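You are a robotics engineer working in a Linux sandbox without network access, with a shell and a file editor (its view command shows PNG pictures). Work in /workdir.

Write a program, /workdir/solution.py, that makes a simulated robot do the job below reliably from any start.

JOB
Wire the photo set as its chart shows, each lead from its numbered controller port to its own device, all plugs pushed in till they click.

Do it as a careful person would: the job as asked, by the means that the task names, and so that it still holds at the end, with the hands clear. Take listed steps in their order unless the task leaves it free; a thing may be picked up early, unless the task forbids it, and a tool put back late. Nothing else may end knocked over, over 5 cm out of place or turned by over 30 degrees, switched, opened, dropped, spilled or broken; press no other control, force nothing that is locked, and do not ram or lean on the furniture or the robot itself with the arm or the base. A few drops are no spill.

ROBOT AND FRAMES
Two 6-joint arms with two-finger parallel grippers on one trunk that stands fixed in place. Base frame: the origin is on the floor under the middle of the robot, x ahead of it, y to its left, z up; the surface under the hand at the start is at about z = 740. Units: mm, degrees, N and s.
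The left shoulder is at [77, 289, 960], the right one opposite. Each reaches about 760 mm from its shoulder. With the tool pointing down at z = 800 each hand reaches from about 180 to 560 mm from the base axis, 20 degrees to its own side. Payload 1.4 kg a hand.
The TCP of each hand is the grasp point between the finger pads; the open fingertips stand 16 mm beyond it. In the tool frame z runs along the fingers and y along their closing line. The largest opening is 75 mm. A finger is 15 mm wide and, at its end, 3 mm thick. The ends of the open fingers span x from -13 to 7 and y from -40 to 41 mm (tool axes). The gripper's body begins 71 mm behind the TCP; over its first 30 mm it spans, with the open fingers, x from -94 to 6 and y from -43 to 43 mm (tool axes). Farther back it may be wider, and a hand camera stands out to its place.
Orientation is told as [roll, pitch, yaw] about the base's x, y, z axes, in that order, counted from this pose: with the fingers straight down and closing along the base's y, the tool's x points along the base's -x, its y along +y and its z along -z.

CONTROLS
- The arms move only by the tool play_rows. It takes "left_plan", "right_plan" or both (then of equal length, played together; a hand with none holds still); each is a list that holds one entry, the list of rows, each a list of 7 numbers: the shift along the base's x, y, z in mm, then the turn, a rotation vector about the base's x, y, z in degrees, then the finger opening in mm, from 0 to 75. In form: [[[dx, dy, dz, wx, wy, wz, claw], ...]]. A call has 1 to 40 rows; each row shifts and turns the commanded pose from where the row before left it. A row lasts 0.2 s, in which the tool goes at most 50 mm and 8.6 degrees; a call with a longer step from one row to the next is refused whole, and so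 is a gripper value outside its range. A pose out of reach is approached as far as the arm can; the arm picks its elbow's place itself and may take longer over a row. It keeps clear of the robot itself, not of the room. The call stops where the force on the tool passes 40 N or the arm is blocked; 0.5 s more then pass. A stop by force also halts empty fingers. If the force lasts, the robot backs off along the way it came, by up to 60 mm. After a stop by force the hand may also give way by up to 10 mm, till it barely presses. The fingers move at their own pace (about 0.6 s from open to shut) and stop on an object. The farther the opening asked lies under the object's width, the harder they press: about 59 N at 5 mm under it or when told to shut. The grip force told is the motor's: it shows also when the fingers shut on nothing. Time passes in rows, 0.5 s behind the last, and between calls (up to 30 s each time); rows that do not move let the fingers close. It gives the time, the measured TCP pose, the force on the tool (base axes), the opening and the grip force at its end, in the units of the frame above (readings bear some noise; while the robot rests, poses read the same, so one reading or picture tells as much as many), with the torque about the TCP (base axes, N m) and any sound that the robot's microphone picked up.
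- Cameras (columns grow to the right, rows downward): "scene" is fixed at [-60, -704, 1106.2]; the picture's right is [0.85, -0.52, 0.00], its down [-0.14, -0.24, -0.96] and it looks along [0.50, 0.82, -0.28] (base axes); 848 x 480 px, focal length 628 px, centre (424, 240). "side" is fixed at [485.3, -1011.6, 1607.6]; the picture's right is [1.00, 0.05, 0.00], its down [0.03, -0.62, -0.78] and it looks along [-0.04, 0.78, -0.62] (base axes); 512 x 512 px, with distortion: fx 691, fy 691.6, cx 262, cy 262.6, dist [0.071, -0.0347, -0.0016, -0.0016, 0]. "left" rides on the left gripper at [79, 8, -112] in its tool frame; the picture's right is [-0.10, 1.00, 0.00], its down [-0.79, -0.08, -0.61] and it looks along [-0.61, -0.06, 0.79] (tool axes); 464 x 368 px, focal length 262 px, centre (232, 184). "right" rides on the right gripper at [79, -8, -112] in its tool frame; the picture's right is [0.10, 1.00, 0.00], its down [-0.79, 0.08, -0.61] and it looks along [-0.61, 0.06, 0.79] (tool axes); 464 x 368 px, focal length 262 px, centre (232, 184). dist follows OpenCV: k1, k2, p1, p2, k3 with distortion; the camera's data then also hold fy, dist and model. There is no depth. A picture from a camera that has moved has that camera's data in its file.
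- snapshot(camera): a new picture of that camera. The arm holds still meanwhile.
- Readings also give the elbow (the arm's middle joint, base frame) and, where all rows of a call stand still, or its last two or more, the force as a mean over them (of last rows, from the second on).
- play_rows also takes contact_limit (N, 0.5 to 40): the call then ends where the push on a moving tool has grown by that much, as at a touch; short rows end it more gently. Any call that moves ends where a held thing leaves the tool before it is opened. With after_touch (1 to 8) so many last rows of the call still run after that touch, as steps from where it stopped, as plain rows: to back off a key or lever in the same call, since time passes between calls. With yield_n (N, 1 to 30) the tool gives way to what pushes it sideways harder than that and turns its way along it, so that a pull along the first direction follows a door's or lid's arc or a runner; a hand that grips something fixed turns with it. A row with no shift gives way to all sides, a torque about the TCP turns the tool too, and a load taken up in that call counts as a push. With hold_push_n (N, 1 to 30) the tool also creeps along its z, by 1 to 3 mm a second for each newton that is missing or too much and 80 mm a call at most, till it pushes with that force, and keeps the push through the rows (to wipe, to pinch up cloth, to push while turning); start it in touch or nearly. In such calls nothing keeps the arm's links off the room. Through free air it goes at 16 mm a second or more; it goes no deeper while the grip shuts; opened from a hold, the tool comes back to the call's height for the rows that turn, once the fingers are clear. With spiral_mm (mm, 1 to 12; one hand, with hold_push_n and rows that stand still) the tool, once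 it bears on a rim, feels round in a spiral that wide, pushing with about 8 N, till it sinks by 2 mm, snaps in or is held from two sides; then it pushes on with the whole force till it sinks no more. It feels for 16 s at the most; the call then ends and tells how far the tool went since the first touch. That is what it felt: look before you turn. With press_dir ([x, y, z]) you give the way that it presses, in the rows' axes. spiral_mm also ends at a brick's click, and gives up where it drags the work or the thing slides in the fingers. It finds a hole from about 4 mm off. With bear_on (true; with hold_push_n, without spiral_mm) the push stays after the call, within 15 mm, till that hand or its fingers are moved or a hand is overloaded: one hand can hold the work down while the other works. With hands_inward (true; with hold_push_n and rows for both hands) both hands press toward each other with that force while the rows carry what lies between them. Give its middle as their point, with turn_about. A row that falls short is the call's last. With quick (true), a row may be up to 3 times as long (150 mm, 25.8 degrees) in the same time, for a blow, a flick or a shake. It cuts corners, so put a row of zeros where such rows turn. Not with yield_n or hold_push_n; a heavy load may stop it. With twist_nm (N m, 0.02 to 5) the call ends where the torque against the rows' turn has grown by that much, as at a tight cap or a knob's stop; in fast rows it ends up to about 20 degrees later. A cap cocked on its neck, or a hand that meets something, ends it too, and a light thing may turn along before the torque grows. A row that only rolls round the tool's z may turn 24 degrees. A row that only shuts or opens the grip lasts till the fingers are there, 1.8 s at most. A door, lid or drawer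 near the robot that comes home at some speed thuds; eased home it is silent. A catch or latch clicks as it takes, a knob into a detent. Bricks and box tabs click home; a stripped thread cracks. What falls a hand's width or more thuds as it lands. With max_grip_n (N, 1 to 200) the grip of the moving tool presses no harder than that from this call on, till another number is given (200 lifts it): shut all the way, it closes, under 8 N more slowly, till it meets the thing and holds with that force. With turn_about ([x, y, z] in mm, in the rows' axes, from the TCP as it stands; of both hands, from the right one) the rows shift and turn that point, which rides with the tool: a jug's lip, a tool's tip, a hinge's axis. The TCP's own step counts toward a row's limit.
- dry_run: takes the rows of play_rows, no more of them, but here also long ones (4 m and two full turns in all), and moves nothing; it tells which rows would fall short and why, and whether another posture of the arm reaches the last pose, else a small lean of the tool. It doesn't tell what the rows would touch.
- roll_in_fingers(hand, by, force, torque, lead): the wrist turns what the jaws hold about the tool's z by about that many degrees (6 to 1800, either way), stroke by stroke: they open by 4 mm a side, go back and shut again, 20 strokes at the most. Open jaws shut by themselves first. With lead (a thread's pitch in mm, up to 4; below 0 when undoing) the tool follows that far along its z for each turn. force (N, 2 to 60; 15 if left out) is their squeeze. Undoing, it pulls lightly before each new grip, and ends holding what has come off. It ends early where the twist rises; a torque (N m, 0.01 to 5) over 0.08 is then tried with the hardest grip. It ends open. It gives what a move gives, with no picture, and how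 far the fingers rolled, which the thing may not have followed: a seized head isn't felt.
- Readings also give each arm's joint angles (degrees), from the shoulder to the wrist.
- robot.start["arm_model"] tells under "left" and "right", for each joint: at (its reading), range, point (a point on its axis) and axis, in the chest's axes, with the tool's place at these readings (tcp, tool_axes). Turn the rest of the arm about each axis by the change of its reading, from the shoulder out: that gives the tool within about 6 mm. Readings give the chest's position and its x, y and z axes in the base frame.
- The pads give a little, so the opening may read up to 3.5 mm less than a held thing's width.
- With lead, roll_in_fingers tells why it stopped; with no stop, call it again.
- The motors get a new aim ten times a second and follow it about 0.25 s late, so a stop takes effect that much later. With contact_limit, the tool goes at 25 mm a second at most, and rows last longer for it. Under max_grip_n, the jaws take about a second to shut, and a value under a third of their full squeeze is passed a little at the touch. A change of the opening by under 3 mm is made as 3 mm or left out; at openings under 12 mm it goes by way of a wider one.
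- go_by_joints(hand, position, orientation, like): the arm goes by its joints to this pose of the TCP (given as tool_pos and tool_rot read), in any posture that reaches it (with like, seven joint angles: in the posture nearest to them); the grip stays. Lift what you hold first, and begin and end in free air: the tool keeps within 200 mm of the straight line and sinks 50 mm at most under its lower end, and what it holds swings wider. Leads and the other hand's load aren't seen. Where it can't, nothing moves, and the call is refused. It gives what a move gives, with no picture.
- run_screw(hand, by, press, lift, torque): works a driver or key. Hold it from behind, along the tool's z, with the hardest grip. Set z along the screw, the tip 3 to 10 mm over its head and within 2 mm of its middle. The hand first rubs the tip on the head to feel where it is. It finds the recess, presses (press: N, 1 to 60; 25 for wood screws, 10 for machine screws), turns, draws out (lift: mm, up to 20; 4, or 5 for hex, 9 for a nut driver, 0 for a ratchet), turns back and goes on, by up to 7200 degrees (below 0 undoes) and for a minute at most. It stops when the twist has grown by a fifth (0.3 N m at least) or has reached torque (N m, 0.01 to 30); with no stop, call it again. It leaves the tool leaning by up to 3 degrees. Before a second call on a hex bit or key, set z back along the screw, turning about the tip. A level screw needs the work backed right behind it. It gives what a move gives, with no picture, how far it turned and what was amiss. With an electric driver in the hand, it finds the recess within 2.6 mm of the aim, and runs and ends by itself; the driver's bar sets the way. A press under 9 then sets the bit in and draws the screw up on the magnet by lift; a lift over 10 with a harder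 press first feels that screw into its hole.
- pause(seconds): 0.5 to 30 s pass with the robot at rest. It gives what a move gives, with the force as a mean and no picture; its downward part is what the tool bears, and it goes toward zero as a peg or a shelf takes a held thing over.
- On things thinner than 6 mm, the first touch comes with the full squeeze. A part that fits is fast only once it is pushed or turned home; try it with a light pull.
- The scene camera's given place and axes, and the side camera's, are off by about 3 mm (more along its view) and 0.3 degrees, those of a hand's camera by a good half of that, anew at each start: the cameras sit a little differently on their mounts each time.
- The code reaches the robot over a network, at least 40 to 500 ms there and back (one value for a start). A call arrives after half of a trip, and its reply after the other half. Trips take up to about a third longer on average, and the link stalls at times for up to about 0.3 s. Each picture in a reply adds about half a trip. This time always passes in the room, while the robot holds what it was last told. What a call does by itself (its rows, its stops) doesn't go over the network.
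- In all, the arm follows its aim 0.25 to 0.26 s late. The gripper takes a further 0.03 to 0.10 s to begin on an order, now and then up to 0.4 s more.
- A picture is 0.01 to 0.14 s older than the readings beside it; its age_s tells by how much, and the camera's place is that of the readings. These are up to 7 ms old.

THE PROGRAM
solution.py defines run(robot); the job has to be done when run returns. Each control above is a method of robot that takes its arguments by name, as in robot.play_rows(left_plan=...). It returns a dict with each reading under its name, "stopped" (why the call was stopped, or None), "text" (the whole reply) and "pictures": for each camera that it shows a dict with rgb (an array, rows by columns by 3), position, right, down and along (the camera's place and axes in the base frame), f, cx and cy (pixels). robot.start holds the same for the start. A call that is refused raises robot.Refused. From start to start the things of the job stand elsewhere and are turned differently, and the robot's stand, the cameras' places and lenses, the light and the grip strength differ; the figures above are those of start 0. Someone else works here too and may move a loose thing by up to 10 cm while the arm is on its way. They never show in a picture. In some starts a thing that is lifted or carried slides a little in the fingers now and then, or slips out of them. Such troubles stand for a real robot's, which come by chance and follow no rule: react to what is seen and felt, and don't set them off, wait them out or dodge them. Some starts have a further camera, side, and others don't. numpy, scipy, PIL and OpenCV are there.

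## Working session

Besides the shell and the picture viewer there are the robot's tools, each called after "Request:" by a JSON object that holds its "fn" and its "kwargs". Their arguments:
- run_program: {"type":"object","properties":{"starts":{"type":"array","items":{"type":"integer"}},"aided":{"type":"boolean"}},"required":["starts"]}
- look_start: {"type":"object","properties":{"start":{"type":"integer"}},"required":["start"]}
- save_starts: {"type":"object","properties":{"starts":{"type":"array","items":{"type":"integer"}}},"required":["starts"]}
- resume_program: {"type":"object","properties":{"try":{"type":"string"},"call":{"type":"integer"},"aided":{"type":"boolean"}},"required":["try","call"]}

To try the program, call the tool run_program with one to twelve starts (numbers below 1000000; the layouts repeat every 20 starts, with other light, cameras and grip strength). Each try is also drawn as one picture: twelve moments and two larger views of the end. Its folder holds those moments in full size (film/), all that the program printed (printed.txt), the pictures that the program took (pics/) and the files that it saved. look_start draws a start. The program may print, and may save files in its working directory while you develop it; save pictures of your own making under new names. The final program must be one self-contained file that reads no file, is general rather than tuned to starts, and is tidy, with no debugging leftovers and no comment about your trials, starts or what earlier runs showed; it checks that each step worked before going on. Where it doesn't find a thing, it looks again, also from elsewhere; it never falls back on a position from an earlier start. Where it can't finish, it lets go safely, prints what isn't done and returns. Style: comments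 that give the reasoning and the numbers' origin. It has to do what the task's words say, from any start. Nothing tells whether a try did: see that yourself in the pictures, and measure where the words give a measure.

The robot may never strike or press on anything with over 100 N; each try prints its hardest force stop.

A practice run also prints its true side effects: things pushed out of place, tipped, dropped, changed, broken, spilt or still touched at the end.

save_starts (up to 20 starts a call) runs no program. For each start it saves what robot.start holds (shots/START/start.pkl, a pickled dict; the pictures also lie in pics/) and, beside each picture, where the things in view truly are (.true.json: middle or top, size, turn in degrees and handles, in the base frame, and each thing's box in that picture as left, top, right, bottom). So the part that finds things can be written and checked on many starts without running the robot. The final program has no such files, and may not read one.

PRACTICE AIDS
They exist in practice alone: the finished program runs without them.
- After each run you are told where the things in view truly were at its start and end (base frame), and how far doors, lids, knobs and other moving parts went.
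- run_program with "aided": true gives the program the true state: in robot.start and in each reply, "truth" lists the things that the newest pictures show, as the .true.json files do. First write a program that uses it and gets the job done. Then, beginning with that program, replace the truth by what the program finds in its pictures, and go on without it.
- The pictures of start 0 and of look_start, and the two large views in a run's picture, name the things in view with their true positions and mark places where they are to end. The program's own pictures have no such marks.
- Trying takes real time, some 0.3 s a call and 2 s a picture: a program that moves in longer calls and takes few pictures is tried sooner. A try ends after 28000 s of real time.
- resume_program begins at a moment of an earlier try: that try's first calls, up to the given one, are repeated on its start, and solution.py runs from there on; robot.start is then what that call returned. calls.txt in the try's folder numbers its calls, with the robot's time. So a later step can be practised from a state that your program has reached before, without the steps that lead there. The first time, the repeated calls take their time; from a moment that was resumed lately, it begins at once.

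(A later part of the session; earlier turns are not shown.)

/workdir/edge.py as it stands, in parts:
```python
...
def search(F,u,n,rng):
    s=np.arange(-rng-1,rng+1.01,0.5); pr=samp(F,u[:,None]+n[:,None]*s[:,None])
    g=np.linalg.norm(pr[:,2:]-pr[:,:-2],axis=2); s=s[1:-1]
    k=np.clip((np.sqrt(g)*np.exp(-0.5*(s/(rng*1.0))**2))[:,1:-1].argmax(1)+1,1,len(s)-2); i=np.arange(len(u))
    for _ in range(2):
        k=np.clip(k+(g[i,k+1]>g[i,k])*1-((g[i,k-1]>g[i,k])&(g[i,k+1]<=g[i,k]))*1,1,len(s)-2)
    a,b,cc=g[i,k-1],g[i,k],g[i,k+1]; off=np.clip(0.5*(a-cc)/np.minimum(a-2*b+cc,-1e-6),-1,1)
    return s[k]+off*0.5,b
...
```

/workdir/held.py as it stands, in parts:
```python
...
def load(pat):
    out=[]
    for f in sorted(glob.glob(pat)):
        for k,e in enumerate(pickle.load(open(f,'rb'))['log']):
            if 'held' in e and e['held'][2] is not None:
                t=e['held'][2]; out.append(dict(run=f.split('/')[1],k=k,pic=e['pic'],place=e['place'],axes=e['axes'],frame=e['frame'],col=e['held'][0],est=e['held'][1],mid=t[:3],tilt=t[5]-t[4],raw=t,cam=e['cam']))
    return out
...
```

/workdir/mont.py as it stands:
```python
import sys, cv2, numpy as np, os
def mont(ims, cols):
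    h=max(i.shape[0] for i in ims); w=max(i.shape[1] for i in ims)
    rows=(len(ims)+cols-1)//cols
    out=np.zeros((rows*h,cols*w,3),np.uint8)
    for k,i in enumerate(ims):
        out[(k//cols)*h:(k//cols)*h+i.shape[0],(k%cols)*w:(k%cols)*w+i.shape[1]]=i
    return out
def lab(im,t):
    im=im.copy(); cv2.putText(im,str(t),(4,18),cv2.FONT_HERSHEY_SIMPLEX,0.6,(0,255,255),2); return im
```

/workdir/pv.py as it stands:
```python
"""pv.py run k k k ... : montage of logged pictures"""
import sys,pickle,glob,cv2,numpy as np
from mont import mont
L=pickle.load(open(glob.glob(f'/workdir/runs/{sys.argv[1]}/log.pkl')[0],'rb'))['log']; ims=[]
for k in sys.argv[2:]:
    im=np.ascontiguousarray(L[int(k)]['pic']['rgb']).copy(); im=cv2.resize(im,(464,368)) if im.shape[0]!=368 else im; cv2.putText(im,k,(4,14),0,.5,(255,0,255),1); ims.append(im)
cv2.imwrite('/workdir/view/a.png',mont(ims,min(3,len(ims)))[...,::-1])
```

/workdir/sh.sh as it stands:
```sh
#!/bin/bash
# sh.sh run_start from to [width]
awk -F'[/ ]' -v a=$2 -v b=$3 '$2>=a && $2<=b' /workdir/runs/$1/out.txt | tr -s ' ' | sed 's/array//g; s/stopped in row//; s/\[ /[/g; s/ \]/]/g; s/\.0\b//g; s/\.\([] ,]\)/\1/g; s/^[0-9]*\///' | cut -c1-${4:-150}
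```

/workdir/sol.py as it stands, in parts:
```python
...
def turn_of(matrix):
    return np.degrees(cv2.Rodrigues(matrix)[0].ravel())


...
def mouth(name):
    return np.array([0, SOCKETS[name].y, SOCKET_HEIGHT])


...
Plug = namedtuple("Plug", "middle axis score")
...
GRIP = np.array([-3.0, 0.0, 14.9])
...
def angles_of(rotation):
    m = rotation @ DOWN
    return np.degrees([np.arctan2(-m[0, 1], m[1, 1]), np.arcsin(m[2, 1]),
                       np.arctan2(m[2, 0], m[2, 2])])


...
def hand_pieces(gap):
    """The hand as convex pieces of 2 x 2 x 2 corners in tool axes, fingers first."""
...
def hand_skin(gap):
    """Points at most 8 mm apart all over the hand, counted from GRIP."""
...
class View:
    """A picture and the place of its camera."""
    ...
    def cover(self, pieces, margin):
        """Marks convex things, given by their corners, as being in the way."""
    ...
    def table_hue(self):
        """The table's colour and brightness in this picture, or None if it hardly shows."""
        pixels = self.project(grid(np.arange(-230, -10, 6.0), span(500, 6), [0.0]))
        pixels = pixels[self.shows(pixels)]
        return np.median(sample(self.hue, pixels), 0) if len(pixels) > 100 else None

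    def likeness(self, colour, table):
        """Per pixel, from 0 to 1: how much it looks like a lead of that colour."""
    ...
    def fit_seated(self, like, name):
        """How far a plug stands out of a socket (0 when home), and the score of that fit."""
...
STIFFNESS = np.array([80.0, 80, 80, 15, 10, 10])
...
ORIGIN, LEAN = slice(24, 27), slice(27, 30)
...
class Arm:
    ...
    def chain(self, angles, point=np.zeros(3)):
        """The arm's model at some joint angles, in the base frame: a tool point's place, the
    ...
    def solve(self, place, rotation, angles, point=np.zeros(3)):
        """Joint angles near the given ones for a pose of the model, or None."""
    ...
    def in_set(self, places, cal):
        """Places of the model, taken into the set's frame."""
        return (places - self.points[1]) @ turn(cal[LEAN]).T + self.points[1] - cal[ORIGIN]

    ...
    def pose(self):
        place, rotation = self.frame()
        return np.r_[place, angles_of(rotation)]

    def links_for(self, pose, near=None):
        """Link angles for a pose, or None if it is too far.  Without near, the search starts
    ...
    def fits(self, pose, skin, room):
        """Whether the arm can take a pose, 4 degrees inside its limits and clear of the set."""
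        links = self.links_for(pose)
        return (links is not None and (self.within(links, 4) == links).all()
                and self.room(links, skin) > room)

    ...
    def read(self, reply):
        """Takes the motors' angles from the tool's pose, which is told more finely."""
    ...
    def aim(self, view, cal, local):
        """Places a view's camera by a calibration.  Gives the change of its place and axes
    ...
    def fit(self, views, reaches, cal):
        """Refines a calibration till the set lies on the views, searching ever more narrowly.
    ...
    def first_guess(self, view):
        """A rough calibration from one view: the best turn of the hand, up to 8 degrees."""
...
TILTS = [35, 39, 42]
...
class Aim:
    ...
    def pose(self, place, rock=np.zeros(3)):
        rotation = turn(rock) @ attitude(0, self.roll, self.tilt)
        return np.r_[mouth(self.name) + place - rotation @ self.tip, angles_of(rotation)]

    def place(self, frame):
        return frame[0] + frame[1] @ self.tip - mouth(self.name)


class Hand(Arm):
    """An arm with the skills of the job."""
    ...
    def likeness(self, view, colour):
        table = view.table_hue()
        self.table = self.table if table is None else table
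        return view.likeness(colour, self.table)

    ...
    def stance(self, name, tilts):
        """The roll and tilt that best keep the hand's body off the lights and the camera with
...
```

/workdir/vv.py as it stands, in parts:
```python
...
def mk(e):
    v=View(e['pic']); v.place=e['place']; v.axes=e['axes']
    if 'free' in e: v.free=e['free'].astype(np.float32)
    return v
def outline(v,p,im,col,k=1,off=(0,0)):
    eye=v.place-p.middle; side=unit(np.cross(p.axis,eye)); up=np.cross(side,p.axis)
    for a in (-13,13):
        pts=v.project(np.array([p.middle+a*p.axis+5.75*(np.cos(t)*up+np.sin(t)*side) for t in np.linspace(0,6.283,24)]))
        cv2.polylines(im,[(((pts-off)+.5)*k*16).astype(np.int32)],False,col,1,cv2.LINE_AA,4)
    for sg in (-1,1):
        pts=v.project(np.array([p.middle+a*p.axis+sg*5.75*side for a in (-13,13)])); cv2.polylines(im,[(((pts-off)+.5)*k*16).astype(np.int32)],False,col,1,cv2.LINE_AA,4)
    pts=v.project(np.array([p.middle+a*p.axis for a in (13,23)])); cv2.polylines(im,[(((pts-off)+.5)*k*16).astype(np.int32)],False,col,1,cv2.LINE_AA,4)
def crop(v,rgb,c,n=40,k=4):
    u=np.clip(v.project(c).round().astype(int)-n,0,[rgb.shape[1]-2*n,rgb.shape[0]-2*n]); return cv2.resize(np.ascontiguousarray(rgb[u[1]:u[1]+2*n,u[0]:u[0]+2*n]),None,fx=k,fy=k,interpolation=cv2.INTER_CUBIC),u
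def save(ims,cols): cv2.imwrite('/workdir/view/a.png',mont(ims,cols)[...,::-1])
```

```bash
cd /workdir; cat > dr.py <<'EOF'
"""where the second plug is after the first went in"""
import sys,re,pickle,numpy as np
SY={'port 1':80,'port 2':40,'port 3':0,'port 4':-40,'port 5':-80,'back light':345,'turntable':200,'timer':-160,'camera':-255,'main light':-355}
rows={}
for f in sys.argv[1:]:
    st={}
    for l in open(f):
        m=re.search(r'found (\w+)',l)
        if m:
            c=m.group(1); T=[np.array([float(x) for x in a.split(',')]) for a in re.findall(r'array\(\[([^]]*)\]',l)]; s=st.setdefault(c,{})
            if 'sock' not in s and len(T)>=2 and np.linalg.norm(T[0][:2]-T[1][:2])>5: s['pair']=T[:2]
            if 'sock' in s and 'after' not in s and T and T[0][2]<25: s['after']=T[0]
        m=re.search(r'close (\w+) .*\[([^]]*)\]\s*$',l)
        if m and 'sock' not in st[m.group(1)]: st[m.group(1)]['first']=np.array(m.group(2).split(),float)
        m=re.search(r'RESULT (\w+) (.*) True',l)
        if m: st[m.group(1)].setdefault('sock',m.group(2))
    for c,s in st.items():
        if all(k in s for k in('pair','first','sock','after')):
            b=max(s['pair'],key=lambda p:np.linalg.norm(p[:2]-s['first'][:2])); a=s['after']; d=np.linalg.norm(a[:2]-b[:2])
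            rows.setdefault(c,[]).append(f"{f[14:-8]}{'P' if 'port' in s['sock'] else ''}:({b[0]:.0f},{b[1]-SY[s['sock']]:.0f},{b[3]:.0f})>"+(f"({a[0]:.0f},{a[1]-SY[s['sock']]:.0f},{a[3]:.0f})" if d>20 else '='))
for c,r in rows.items(): print(c,' '.join(r))
EOF
python dr.py runs/01[57]*/out.txt
```

```text
white 0:(-151,-26,58)>(-161,18,78) 1P:(-33,-161,106)>= 13:(-109,-139,74)>(-76,-61,-57) 3:(-158,-139,118)>(-207,-94,172) 102:(-82,-100,70)>(-65,-70,-67) 105P:(-37,-160,115)>(-42,-140,-32) 106:(-97,-21,124)>(-36,14,30) 107:(-138,-81,66)>(-113,-58,-88) 108P:(-35,-120,124)>= 109:(-127,-100,88)>(-68,-58,-78) 111P:(-127,-127,153)>(-110,-110,-1) 112:(-145,-26,55)>= 114:(-81,-45,108)>(-26,5,-20) 115P:(-27,-216,86)>(-36,-188,-49)
green 0:(-191,259,122)>(-222,258,-47) 1:(-84,343,70)>(-89,323,70) 13:(-70,326,99)>(-88,337,-114) 3:(-75,310,71)>= 102:(-74,412,97)>(-82,351,-83) 105:(-105,258,71)>= 106:(-112,268,79)>= 107:(-111,274,88)>= 108:(-107,214,112)>= 109:(-28,165,12)>= 111:(-72,311,98)>(-72,285,70) 112:(-94,212,117)>= 114:(-141,349,98)>(-136,312,91) 115:(-133,272,87)>=
blue 0:(-241,264,87)>(-260,255,-69) 1P:(-208,-61,90)>(-158,-57,71) 13:(-238,196,79)>= 3:(-158,254,94)>= 102:(-107,335,103)>= 105:(-217,277,83)>= 106:(-209,163,111)>= 107:(-234,291,82)>= 108:(-240,305,85)>= 109:(-204,216,89)>= 111:(-226,210,82)>= 112:(-229,354,76)>= 114:(-206,267,69)>= 115:(-250,229,87)>=
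yellow 0:(-81,25,-96)>(-128,-17,-90) 1:(-137,44,-74)>(-62,-67,-28) 13P:(-34,175,-107)>(-39,154,41) 3:(-153,-14,-90)>(-160,-58,-90) 102:(-84,63,-63)>(-54,48,68) 105:(-95,21,-74)>(-28,-4,24) 106:(-117,-56,-77)>(-110,-80,-59) 107:(-157,26,-91)>(-177,-57,-97) 108:(-120,-19,-70)>(-93,-78,-53) 109:(-162,-41,-105)>= 111:(-66,32,-89)>(-31,-8,14) 112:(-89,-37,-72)>(-66,-70,-29) 114:(-132,38,-113)>(-113,-83,-61) 115:(-141,-16,-71)>(-142,-38,-75)
red 0:(-196,-172,-114)>(-177,-109,-87) 1:(-211,-351,-81)>= 13:(-231,-343,-85)>= 3:(-229,-248,-93)>= 102:(-236,-243,-81)>= 105:(-208,-257,-71)>= 106:(-222,-320,-85)>= 107:(-208,-300,-71)>= 108:(-206,-310,-102)>= 109:(-232,-296,-126)>= 111:(-215,-156,-108)>= 112:(-243,-256,-67)>= 114:(-227,-178,-69)>= 115:(-234,-343,-125)>(-219,-309,-101)
```

```bash
cd /workdir && ./sh.sh 017_start102 29 35 130 | grep -v "look\|travel"; ./sh.sh 017_start115 147 152 130 | grep -v "look\|travel"; cat > dp.py <<'EOF'
import sys,re,numpy as np,collections
A=lambda l:[np.array([float(x) for x in m.replace(',',' ').split()]) for m in re.findall(r'\[([-\d. ,e]+)\]',l)]
D=[];S=collections.defaultdict(list)
for f in sys.argv[1:]:
    xs=[];prev=None
    for l in open(f):
        if ' TOUCH' in l: xs=[A(l)[0][0]]
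        if ' SWEEP' in l: xs.append(A(l)[0][0])
        if ' GRIP' in l: xs=[]
        if ' PUSH 12' in l and xs and len(A(l))>3: D.append((round(A(l)[0][0]-np.median(xs[:-1]),1),int(A(l)[3][0])))
        if '  travel' in l: pose=A(l)[0]
        m=re.search(r'SEATED (\w+) (.*?) (-?[\d.]+) (-?[\d.]+) \[',l)
        if m:
            true=-13-A(l)[-1][0]; S[m.group(2),int(pose[0]),int(pose[5])].append((float(m.group(3))-true,float(m.group(4))))
print(sorted(D)[:14],len(D))
for k,v in sorted(S.items()):
    v=np.array(v); g=v[v[:,1]>.4]; print(k,len(v),len(g),*( [round(g[:,0].mean(),1),round(g[:,0].std(),1),round(g[:,1].mean(),2)] if len(g) else []),end=' | ')
EOF
python dp.py runs/01[57]*/out.txt; echo; grep -n "SEATED red port 2" -B2 runs/017_start111/out.txt | grep -o "#[0-9]*\|travel.*miss" | head -4
```

```text
29 found white [([-82, -260], 72, 0.87, ([-81.7, -259.9, 6 , 70 , 0])), ([-43, -274], 70, 0.85, ([-42.7, -273.9, 6 , 70 , 0]))]
31 close white [-42.1 -273.3 5.8] 71.5 0 0.6 [-42.7 -273.9 6 70 0]
32 move [-42.1 -273.3 13.8 55.5 -15 35] miss [-1 0 0.3 0.2 -0.2 -0.2] 
33 move [-42.1 -273.3 4.8 55.5 -15 35] miss [-0.6 1.4 4.6 -0.4 0.4 0.3] 
34 STOPPED  1 (right hand): the force on the tool passed its limit at 40 N (the reading [-1.7, 0.2, 3.4]
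34 GRIP 19.2 0.1 [-45.7 -270.4 8.7 54.9 -13.6 35.4]
147 close blue [-208.1 -128.3 5.8] 87.5 0 0.83 [-208 -128 6 86 0]
148 move [-208.1 -128.3 13.8 87.5 0 35] miss [-2.4 -0.5 -1.7 -0.1 0.3 -0.2] 
149 move [-208.1 -128.3 4.8 87.5 0 35] miss [-4.5 -1.1 0.7 0.2 1 -0.3] 
151 STOPPED  1 (right hand): the force on the tool passed its limit at 40 N (the reading [-0.2, -0.4, 0.7]
151 GRIP 10.4 56.2 [-207.3 -129.3 5.7 87.5 -0.1 35.1]
152 move [-207.3 -129.3 60.7 87.5 -0.1 35.1] miss [4.7 1.4 3 0.1 -1.3 0.5] 
[(np.float64(-0.5), 14), (np.float64(2.1), 2), (np.float64(2.1), 5), (np.float64(2.1), 5), (np.float64(2.2), 5), (np.float64(2.2), 5), (np.float64(2.2), 5), (np.float64(2.3), 4), (np.float64(2.3), 4), (np.float64(2.6), 5), (np.float64(2.7), 6), (np.float64(2.8), 4), (np.float64(2.8), 5), (np.float64(2.8), 6)] 141
('back light', -85, 0) 21 21 -1.3 0.8 0.85 | ('camera', -85, 0) 21 21 0.2 1.0 0.88 | ('main light', -85, 0) 21 21 -1.6 0.6 0.84 | ('port 1', -175, 0) 1 1 7.5 0.0 0.52 | ('port 1', -145, 0) 2 2 10.0 1.5 0.48 | ('port 1', -115, 0) 1 1 1.0 0.0 0.7 | ('port 1', -85, 0) 18 18 1.4 0.5 0.69 | ('port 2', -145, 0) 1 1 2.5 0.0 0.53 | ('port 2', -115, 0) 6 6 -1.0 1.4 0.76 | ('port 2', -115, 12) 2 2 -2.8 1.2 0.8 | ('port 2', -85, 0) 13 12 -0.3 0.6 0.79 | ('port 2', -85, 12) 2 0 | ('port 3', -145, 0) 1 1 2.0 0.0 0.59 | ('port 3', -115, 0) 6 6 0.7 0.6 0.68 | ('port 3', -85, 0) 6 6 -0.3 0.4 0.76 | ('port 3', -85, 12) 8 8 0.2 0.4 0.77 | ('port 4', -145, 0) 3 3 1.5 0.4 0.62 | ('port 4', -115, 0) 1 1 -1.0 0.0 0.67 | ('port 4', -85, 0) 13 13 0.9 1.7 0.84 | ('port 5', -115, 0) 6 6 1.0 0.6 0.83 | ('port 5', -85, 0) 11 11 0.5 0.7 0.76 | ('timer', -85, 0) 21 21 1.5 1.3 0.6 | ('turntable', -115, 0) 1 0 | ('turntable', -85, 0) 21 20 0.2 0.3 0.93 | 
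travel left [-85.  86. 125. -80.   0.  12.] 0 54.0 miss
#157
travel left [-115.   56.  125.  -80.    0.   12.] 0 54.0 miss
#158
```

```bash
cd /workdir && python pv.py 017_start111 157 158 159
```

```text
(no output)
```

View /workdir/view/a.png

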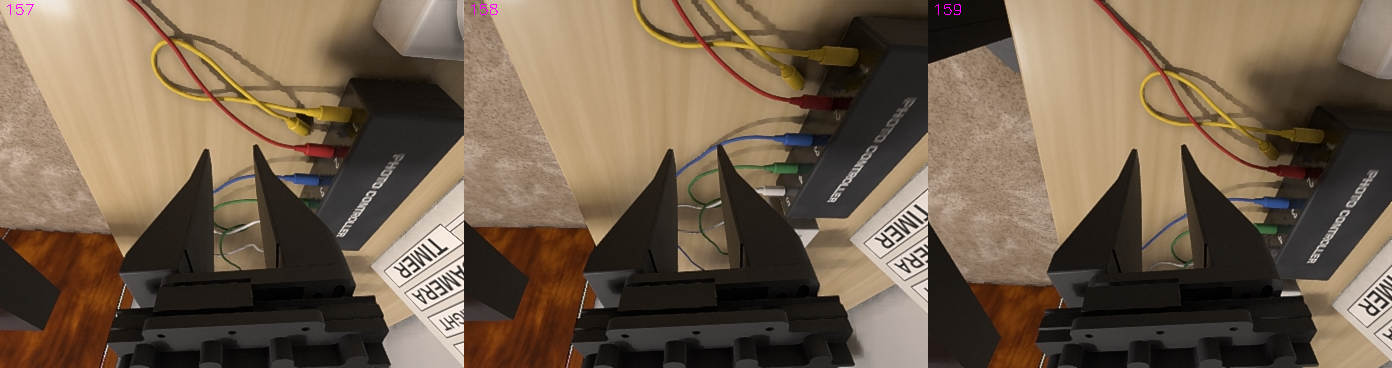

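```bash
cd /workdir && cat > t23.py <<'EOF'
from vv import *
L=pickle.load(open('runs/017_start111/log.pkl','rb'))['log']; ims=[]
for k,c,n in ((157,'red','port 2'),(158,'red','port 2'),(159,'yellow','port 1')):
    e=L[k]; v=mk(e); p,R=e['frame']; p=p-R@GRIP
    t=v.table_hue(); like=v.likeness(c,t); print(k,t.round(2),v.fit_seated(like,n),v.place.round())
    im,u=crop(v,e['pic']['rgb'],mouth(n)-13*X,40,4); outline(v,Plug(mouth(n)-13*X,X,1),im,(0,255,255),4,u); ims.append(im)
    ims.append(crop(v,np.dstack([(like*255).astype(np.uint8)]*3),mouth(n)-13*X,40,4)[0])
save(ims,6)
EOF
python t23.py; grep "#15[789] " runs/017_start111/out.txt | grep look | tr -s ' '
```

```text
157 [ 0.2 -0.2  4.5] (np.float64(14.0), np.float32(0.0)) [-99. 191. 232.]
158 [ 0.2 -0.2  4.4] (np.float64(-3.0), np.float32(0.6885743)) [-131.  158.  230.]
159 [ 0.1 -0.2  3.8] (np.float64(13.0), np.float32(0.37377146)) [-154.  175.  250.]
884/513 #157 look 22 113 rings 0 shift [0. 0. 0. 0. 0. 0.]
886/515 #158 look 75 112 rings 0 shift [-4. 0.4 -1.4 -0.2 -0.6 -0.4]
888/517 #159 look 75 92 rings 0 shift [-0.7 0.8 -0.3 -0. -0.1 -0.2]
```

View /workdir/view/a.png

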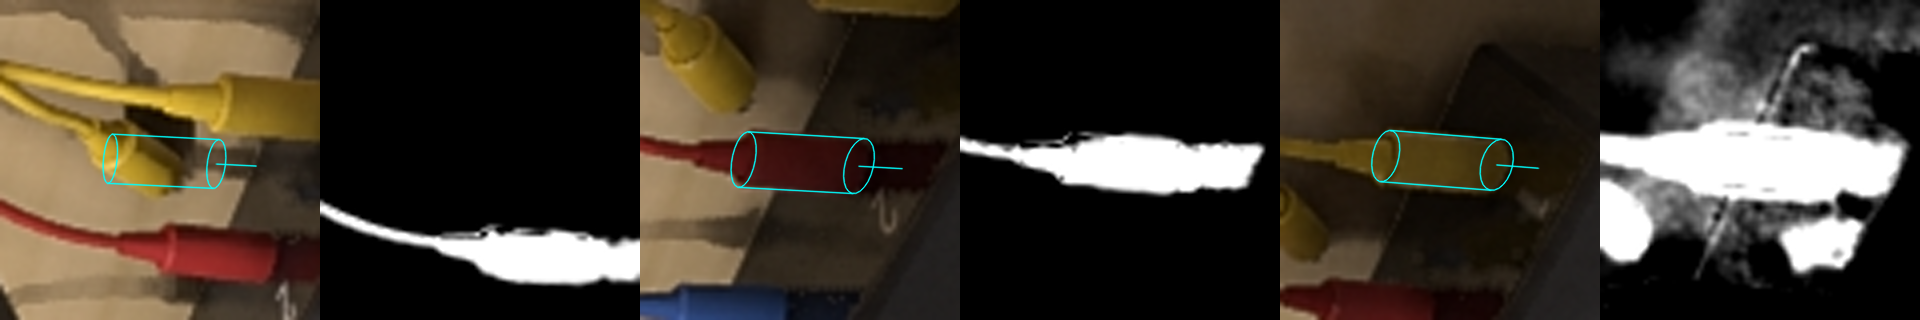

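```bash
cd /workdir && cat > t24.py <<'EOF'
import sys,re,pickle,glob,numpy as np
np.set_printoptions(precision=1,suppress=True,linewidth=200)
n=0;tot=0
for d in sorted(glob.glob('runs/01[57]*')):
    L=None
    for l in open(d+'/out.txt'):
        m=re.search(r'#(\d+) +look (\d+) (\d+)',l)
        if m:
            k,a,b=map(int,m.groups()); tot+=1
            if b>50 and a<.4*b:
                L=L or pickle.load(open(d+'/log.pkl','rb'))['log']; e=L[k]; n+=1
                if n<13: print(d[5:],k,a,b,e['cam'],np.array(e['read'][e['cam']+'_joint angles']).round().astype(int).tolist(),e['frame'][0].round(),e['bearings'][1,3:],e['bearings'][2,3:])
print(n,tot)
EOF
python t24.py
```

```text
015_start0 102 22 95 left [40, 61, 0, 34, 77, 89, -39] [-73.  37. 129.] [ 0.4 -0.   0. ] [ 1.   0.7 -0.7]
017_start111 157 22 113 left [42, 60, 0, 35, 71, 79, -37] [-88.  84. 127.] [ 0.5  0.1 -0. ] [1.  0.9 0.7]
017_start111 190 27 112 left [47, 63, 0, 30, 73, 80, -31] [-120.   45.  125.] [ 0.5  0.1 -0. ] [1.  0.9 0.8]
017_start111 197 22 105 left [47, 63, 0, 29, 73, 81, -31] [-118.   43.  130.] [0.6 0.1 0. ] [1.  0.9 0.8]
017_start111 204 24 109 left [47, 64, 0, 28, 73, 80, -31] [-117.   44.  129.] [ 0.6  0.1 -0. ] [1.  0.9 0.8]
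017_start111 205 11 87 left [35, 40, 0, 73, 63, 87, -43] [-118.  209.  125.] [ 0.2 -0.   0. ] [ 1.  -0.8  0.8]
017_start111 211 25 106 left [47, 64, 0, 27, 74, 81, -31] [-117.   42.  130.] [0.6 0.1 0. ] [1.  0.9 0.8]
017_start111 222 23 109 left [47, 63, 0, 30, 72, 81, -31] [-121.   45.  121.] [ 0.5  0.1 -0. ] [1.  0.9 0.8]
017_start111 255 24 113 left [42, 61, 0, 33, 71, 80, -37] [-87.  83. 126.] [ 0.5  0.1 -0. ] [1.  0.9 0.8]
017_start111 262 24 108 left [48, 63, 0, 30, 72, 81, -30] [-122.   44.  125.] [ 0.5  0.1 -0. ] [ 1.   0.9 -0.8]
10 1224
```

```bash
cd /workdir && cat > t25.py <<'EOF'
from vv import *
import dev
D=pickle.load(open('runs/017_start111/log.pkl','rb')); L=D['log']
class F: pass
R=F(); R.start=D['start']
for k in (157,158,190,205):
    e=L[k]; h=Hand(R,'left',e['cal'][ORIGIN]); h.cal=L[k-1]['cal'] if L[k-1]['cam']=='left' and 'cal' in L[k-1] else e['cal']; h.read(e['read'])
    v=View(e['pic']); rot=v.axes.T@h.seat[1].T; pl=v.place-rot@h.seat[0]; m=h.solve(pl,rot,h.motors); v.motors=m; v.bearings=e['bearings']
    v.cover([pl+p@rot.T for p in hand_pieces(24)[:-3]],4)
    h.aim(v,h.cal,np.zeros(6)); p0,a0=v.place.copy(),v.axes.copy()
    g=h.first_guess(v); cal,cov,loc,cnt=h.fit([v],(14,10,8,6,4,3,2),g); h.aim(v,cal,loc[0])
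    print(k,'age',e['pic'].get('age_s'),'creep',m-h.motors,'dz',(cal-h.cal)[:6],cnt[0],v.place-p0,turn_of(v.axes.T@a0))
EOF
python t25.py; grep -B1 "#\(157\|190\|205\) .*look" runs/017_start111/out.txt | grep travel | tr -s ' '
```

```text
157 age 0.093 creep [ 0.2  0.2 -0.4  0.9  0.   0. ] dz [-0.3  0.5  0.4  2.5 -1.1 -0.7] [ 66.4 106. ] [-4.5  8.9 -4.4] [ 1.6  3.3 -0.5]
158 age 0.104 creep [ 0.1  0.3 -0.7  0.2  0.   0.1] dz [0.4 0.3 0.1 0.  0.4 0.4] [ 75.2 112. ] [-4.8 -4.  -2.3] [0.6 0.1 0.1]
190 age 0.104 creep [ 0.1  0.3 -0.7  0.6 -0.  -0.1] dz [-0.2  1.1  0.7  2.5 -0.7  0.1] [52.2 85. ] [-4.3  8.1 -9.8] [3.  3.6 0.3]
205 age 0.095 creep [ 0.1  0.1 -0.2  0.1 -0.1  0. ] dz [ 0.  -0.6 -0.4 -1.4  0.  -0.3] [84.9 90. ] [ 4.7 -2.4  4.3] [-1.5 -2.1 -0.4]
884/512 travel left [-85. 86. 125. -80. 0. 12.] 0 54.0 miss [-0.1 -2.9 2. -0.4 0.1 0.8] 
1051/609 travel left [-120. 46. 125. -80. 0. 12.] 0 54.0 miss [ 0.9 -0.7 0.2 -0.1 0.1 0.3] 
1102/639 travel left [-120. 210. 125. -80. 0. 0.] 0 54.0 miss [ 2. -0.1 0.3 0. 0.1 0.1] 
```

```bash
cd /workdir; cat > t26.py <<'EOF'
from vv import *
LAY=pickle.load(open('lays.pkl','rb'))
class F: pass
for s in (9,1,11):
    L=LAY[s]; R=F(); R.start=L['start']; o=L['o']
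    for side,names in (('right',('port 5','camera','main light')),('left',('port 2','turntable'))):
        h=Hand(R,side,o)
        for n in names:
            roll,tilt,_=h.stance(n,TILTS); pose=np.r_[mouth(n)-13*X,0,roll,tilt]; l=h.links_for(pose); J=h.chain(l,GRIP).jacobian[:3]
            q=l+np.degrees(np.degrees(J).T@(-25*X)/1000/STIFFNESS); p,r=h.chain(q,GRIP)[:2]
            print(s,n,(h.in_set(p,h.cal)-pose[:3]).round().tolist(),angles_of(r).round().tolist(),end='; ')
    print()
    h=Hand(R,'right',o)
    for z in (380,520,640):
        print('  ',z,[(y,next((t for t in (35,50,65,80,95) if h.fits(np.array([-140,y,z,0,0,t],float),hand_skin(12),12)),None)) for y in (-400,-250,-100,50,130)])
EOF
python t26.py
```

```text
9 port 5 [-148.0, -12.0, -63.0] [10.0, -4.0, 6.0]; 9 camera [-92.0, -38.0, -46.0] [26.0, -48.0, 9.0]; 9 main light [-122.0, 43.0, -43.0] [-25.0, 45.0, -4.0]; 9 port 2 [-155.0, 19.0, -64.0] [-7.0, 4.0, 3.0]; 9 turntable [-168.0, 5.0, -65.0] [-1.0, 1.0, 1.0]; 
   380 [(-400, 35), (-250, 35), (-100, 50), (50, 65), (130, 95)]
   520 [(-400, 65), (-250, 65), (-100, 80), (50, 95), (130, None)]
   640 [(-400, 80), (-250, 95), (-100, 95), (50, None), (130, None)]
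1 port 5 [-154.0, -27.0, -59.0] [8.0, -4.0, 4.0]; 1 camera [-111.0, -50.0, -41.0] [24.0, -48.0, 5.0]; 1 main light [-103.0, 41.0, -36.0] [-26.0, 44.0, -1.0]; 1 port 2 [-146.0, 20.0, -58.0] [-10.0, 4.0, 6.0]; 1 turntable [-162.0, 24.0, -59.0] [-5.0, 3.0, 2.0]; 
   380 [(-400, 35), (-250, 35), (-100, 35), (50, 50), (130, 65)]
   520 [(-400, 65), (-250, 65), (-100, 65), (50, 80), (130, 95)]
   640 [(-400, 95), (-250, 80), (-100, 95), (50, 95), (130, None)]
11 port 5 [-165.0, -14.0, -65.0] [4.0, -2.0, 2.0]; 11 camera [-135.0, -40.0, -56.0] [20.0, -45.0, 2.0]; 11 main light [-95.0, 20.0, -42.0] [-26.0, 43.0, 2.0]; 11 port 2 [-150.0, -8.0, -58.0] [-12.0, 3.0, 8.0]; 11 turntable [-151.0, 18.0, -64.0] [-8.0, 4.0, 4.0]; 
   380 [(-400, 50), (-250, 35), (-100, 35), (50, 35), (130, 50)]
   520 [(-400, 65), (-250, 65), (-100, 65), (50, 65), (130, 80)]
   640 [(-400, 95), (-250, 80), (-100, 80), (50, 95), (130, 95)]
```

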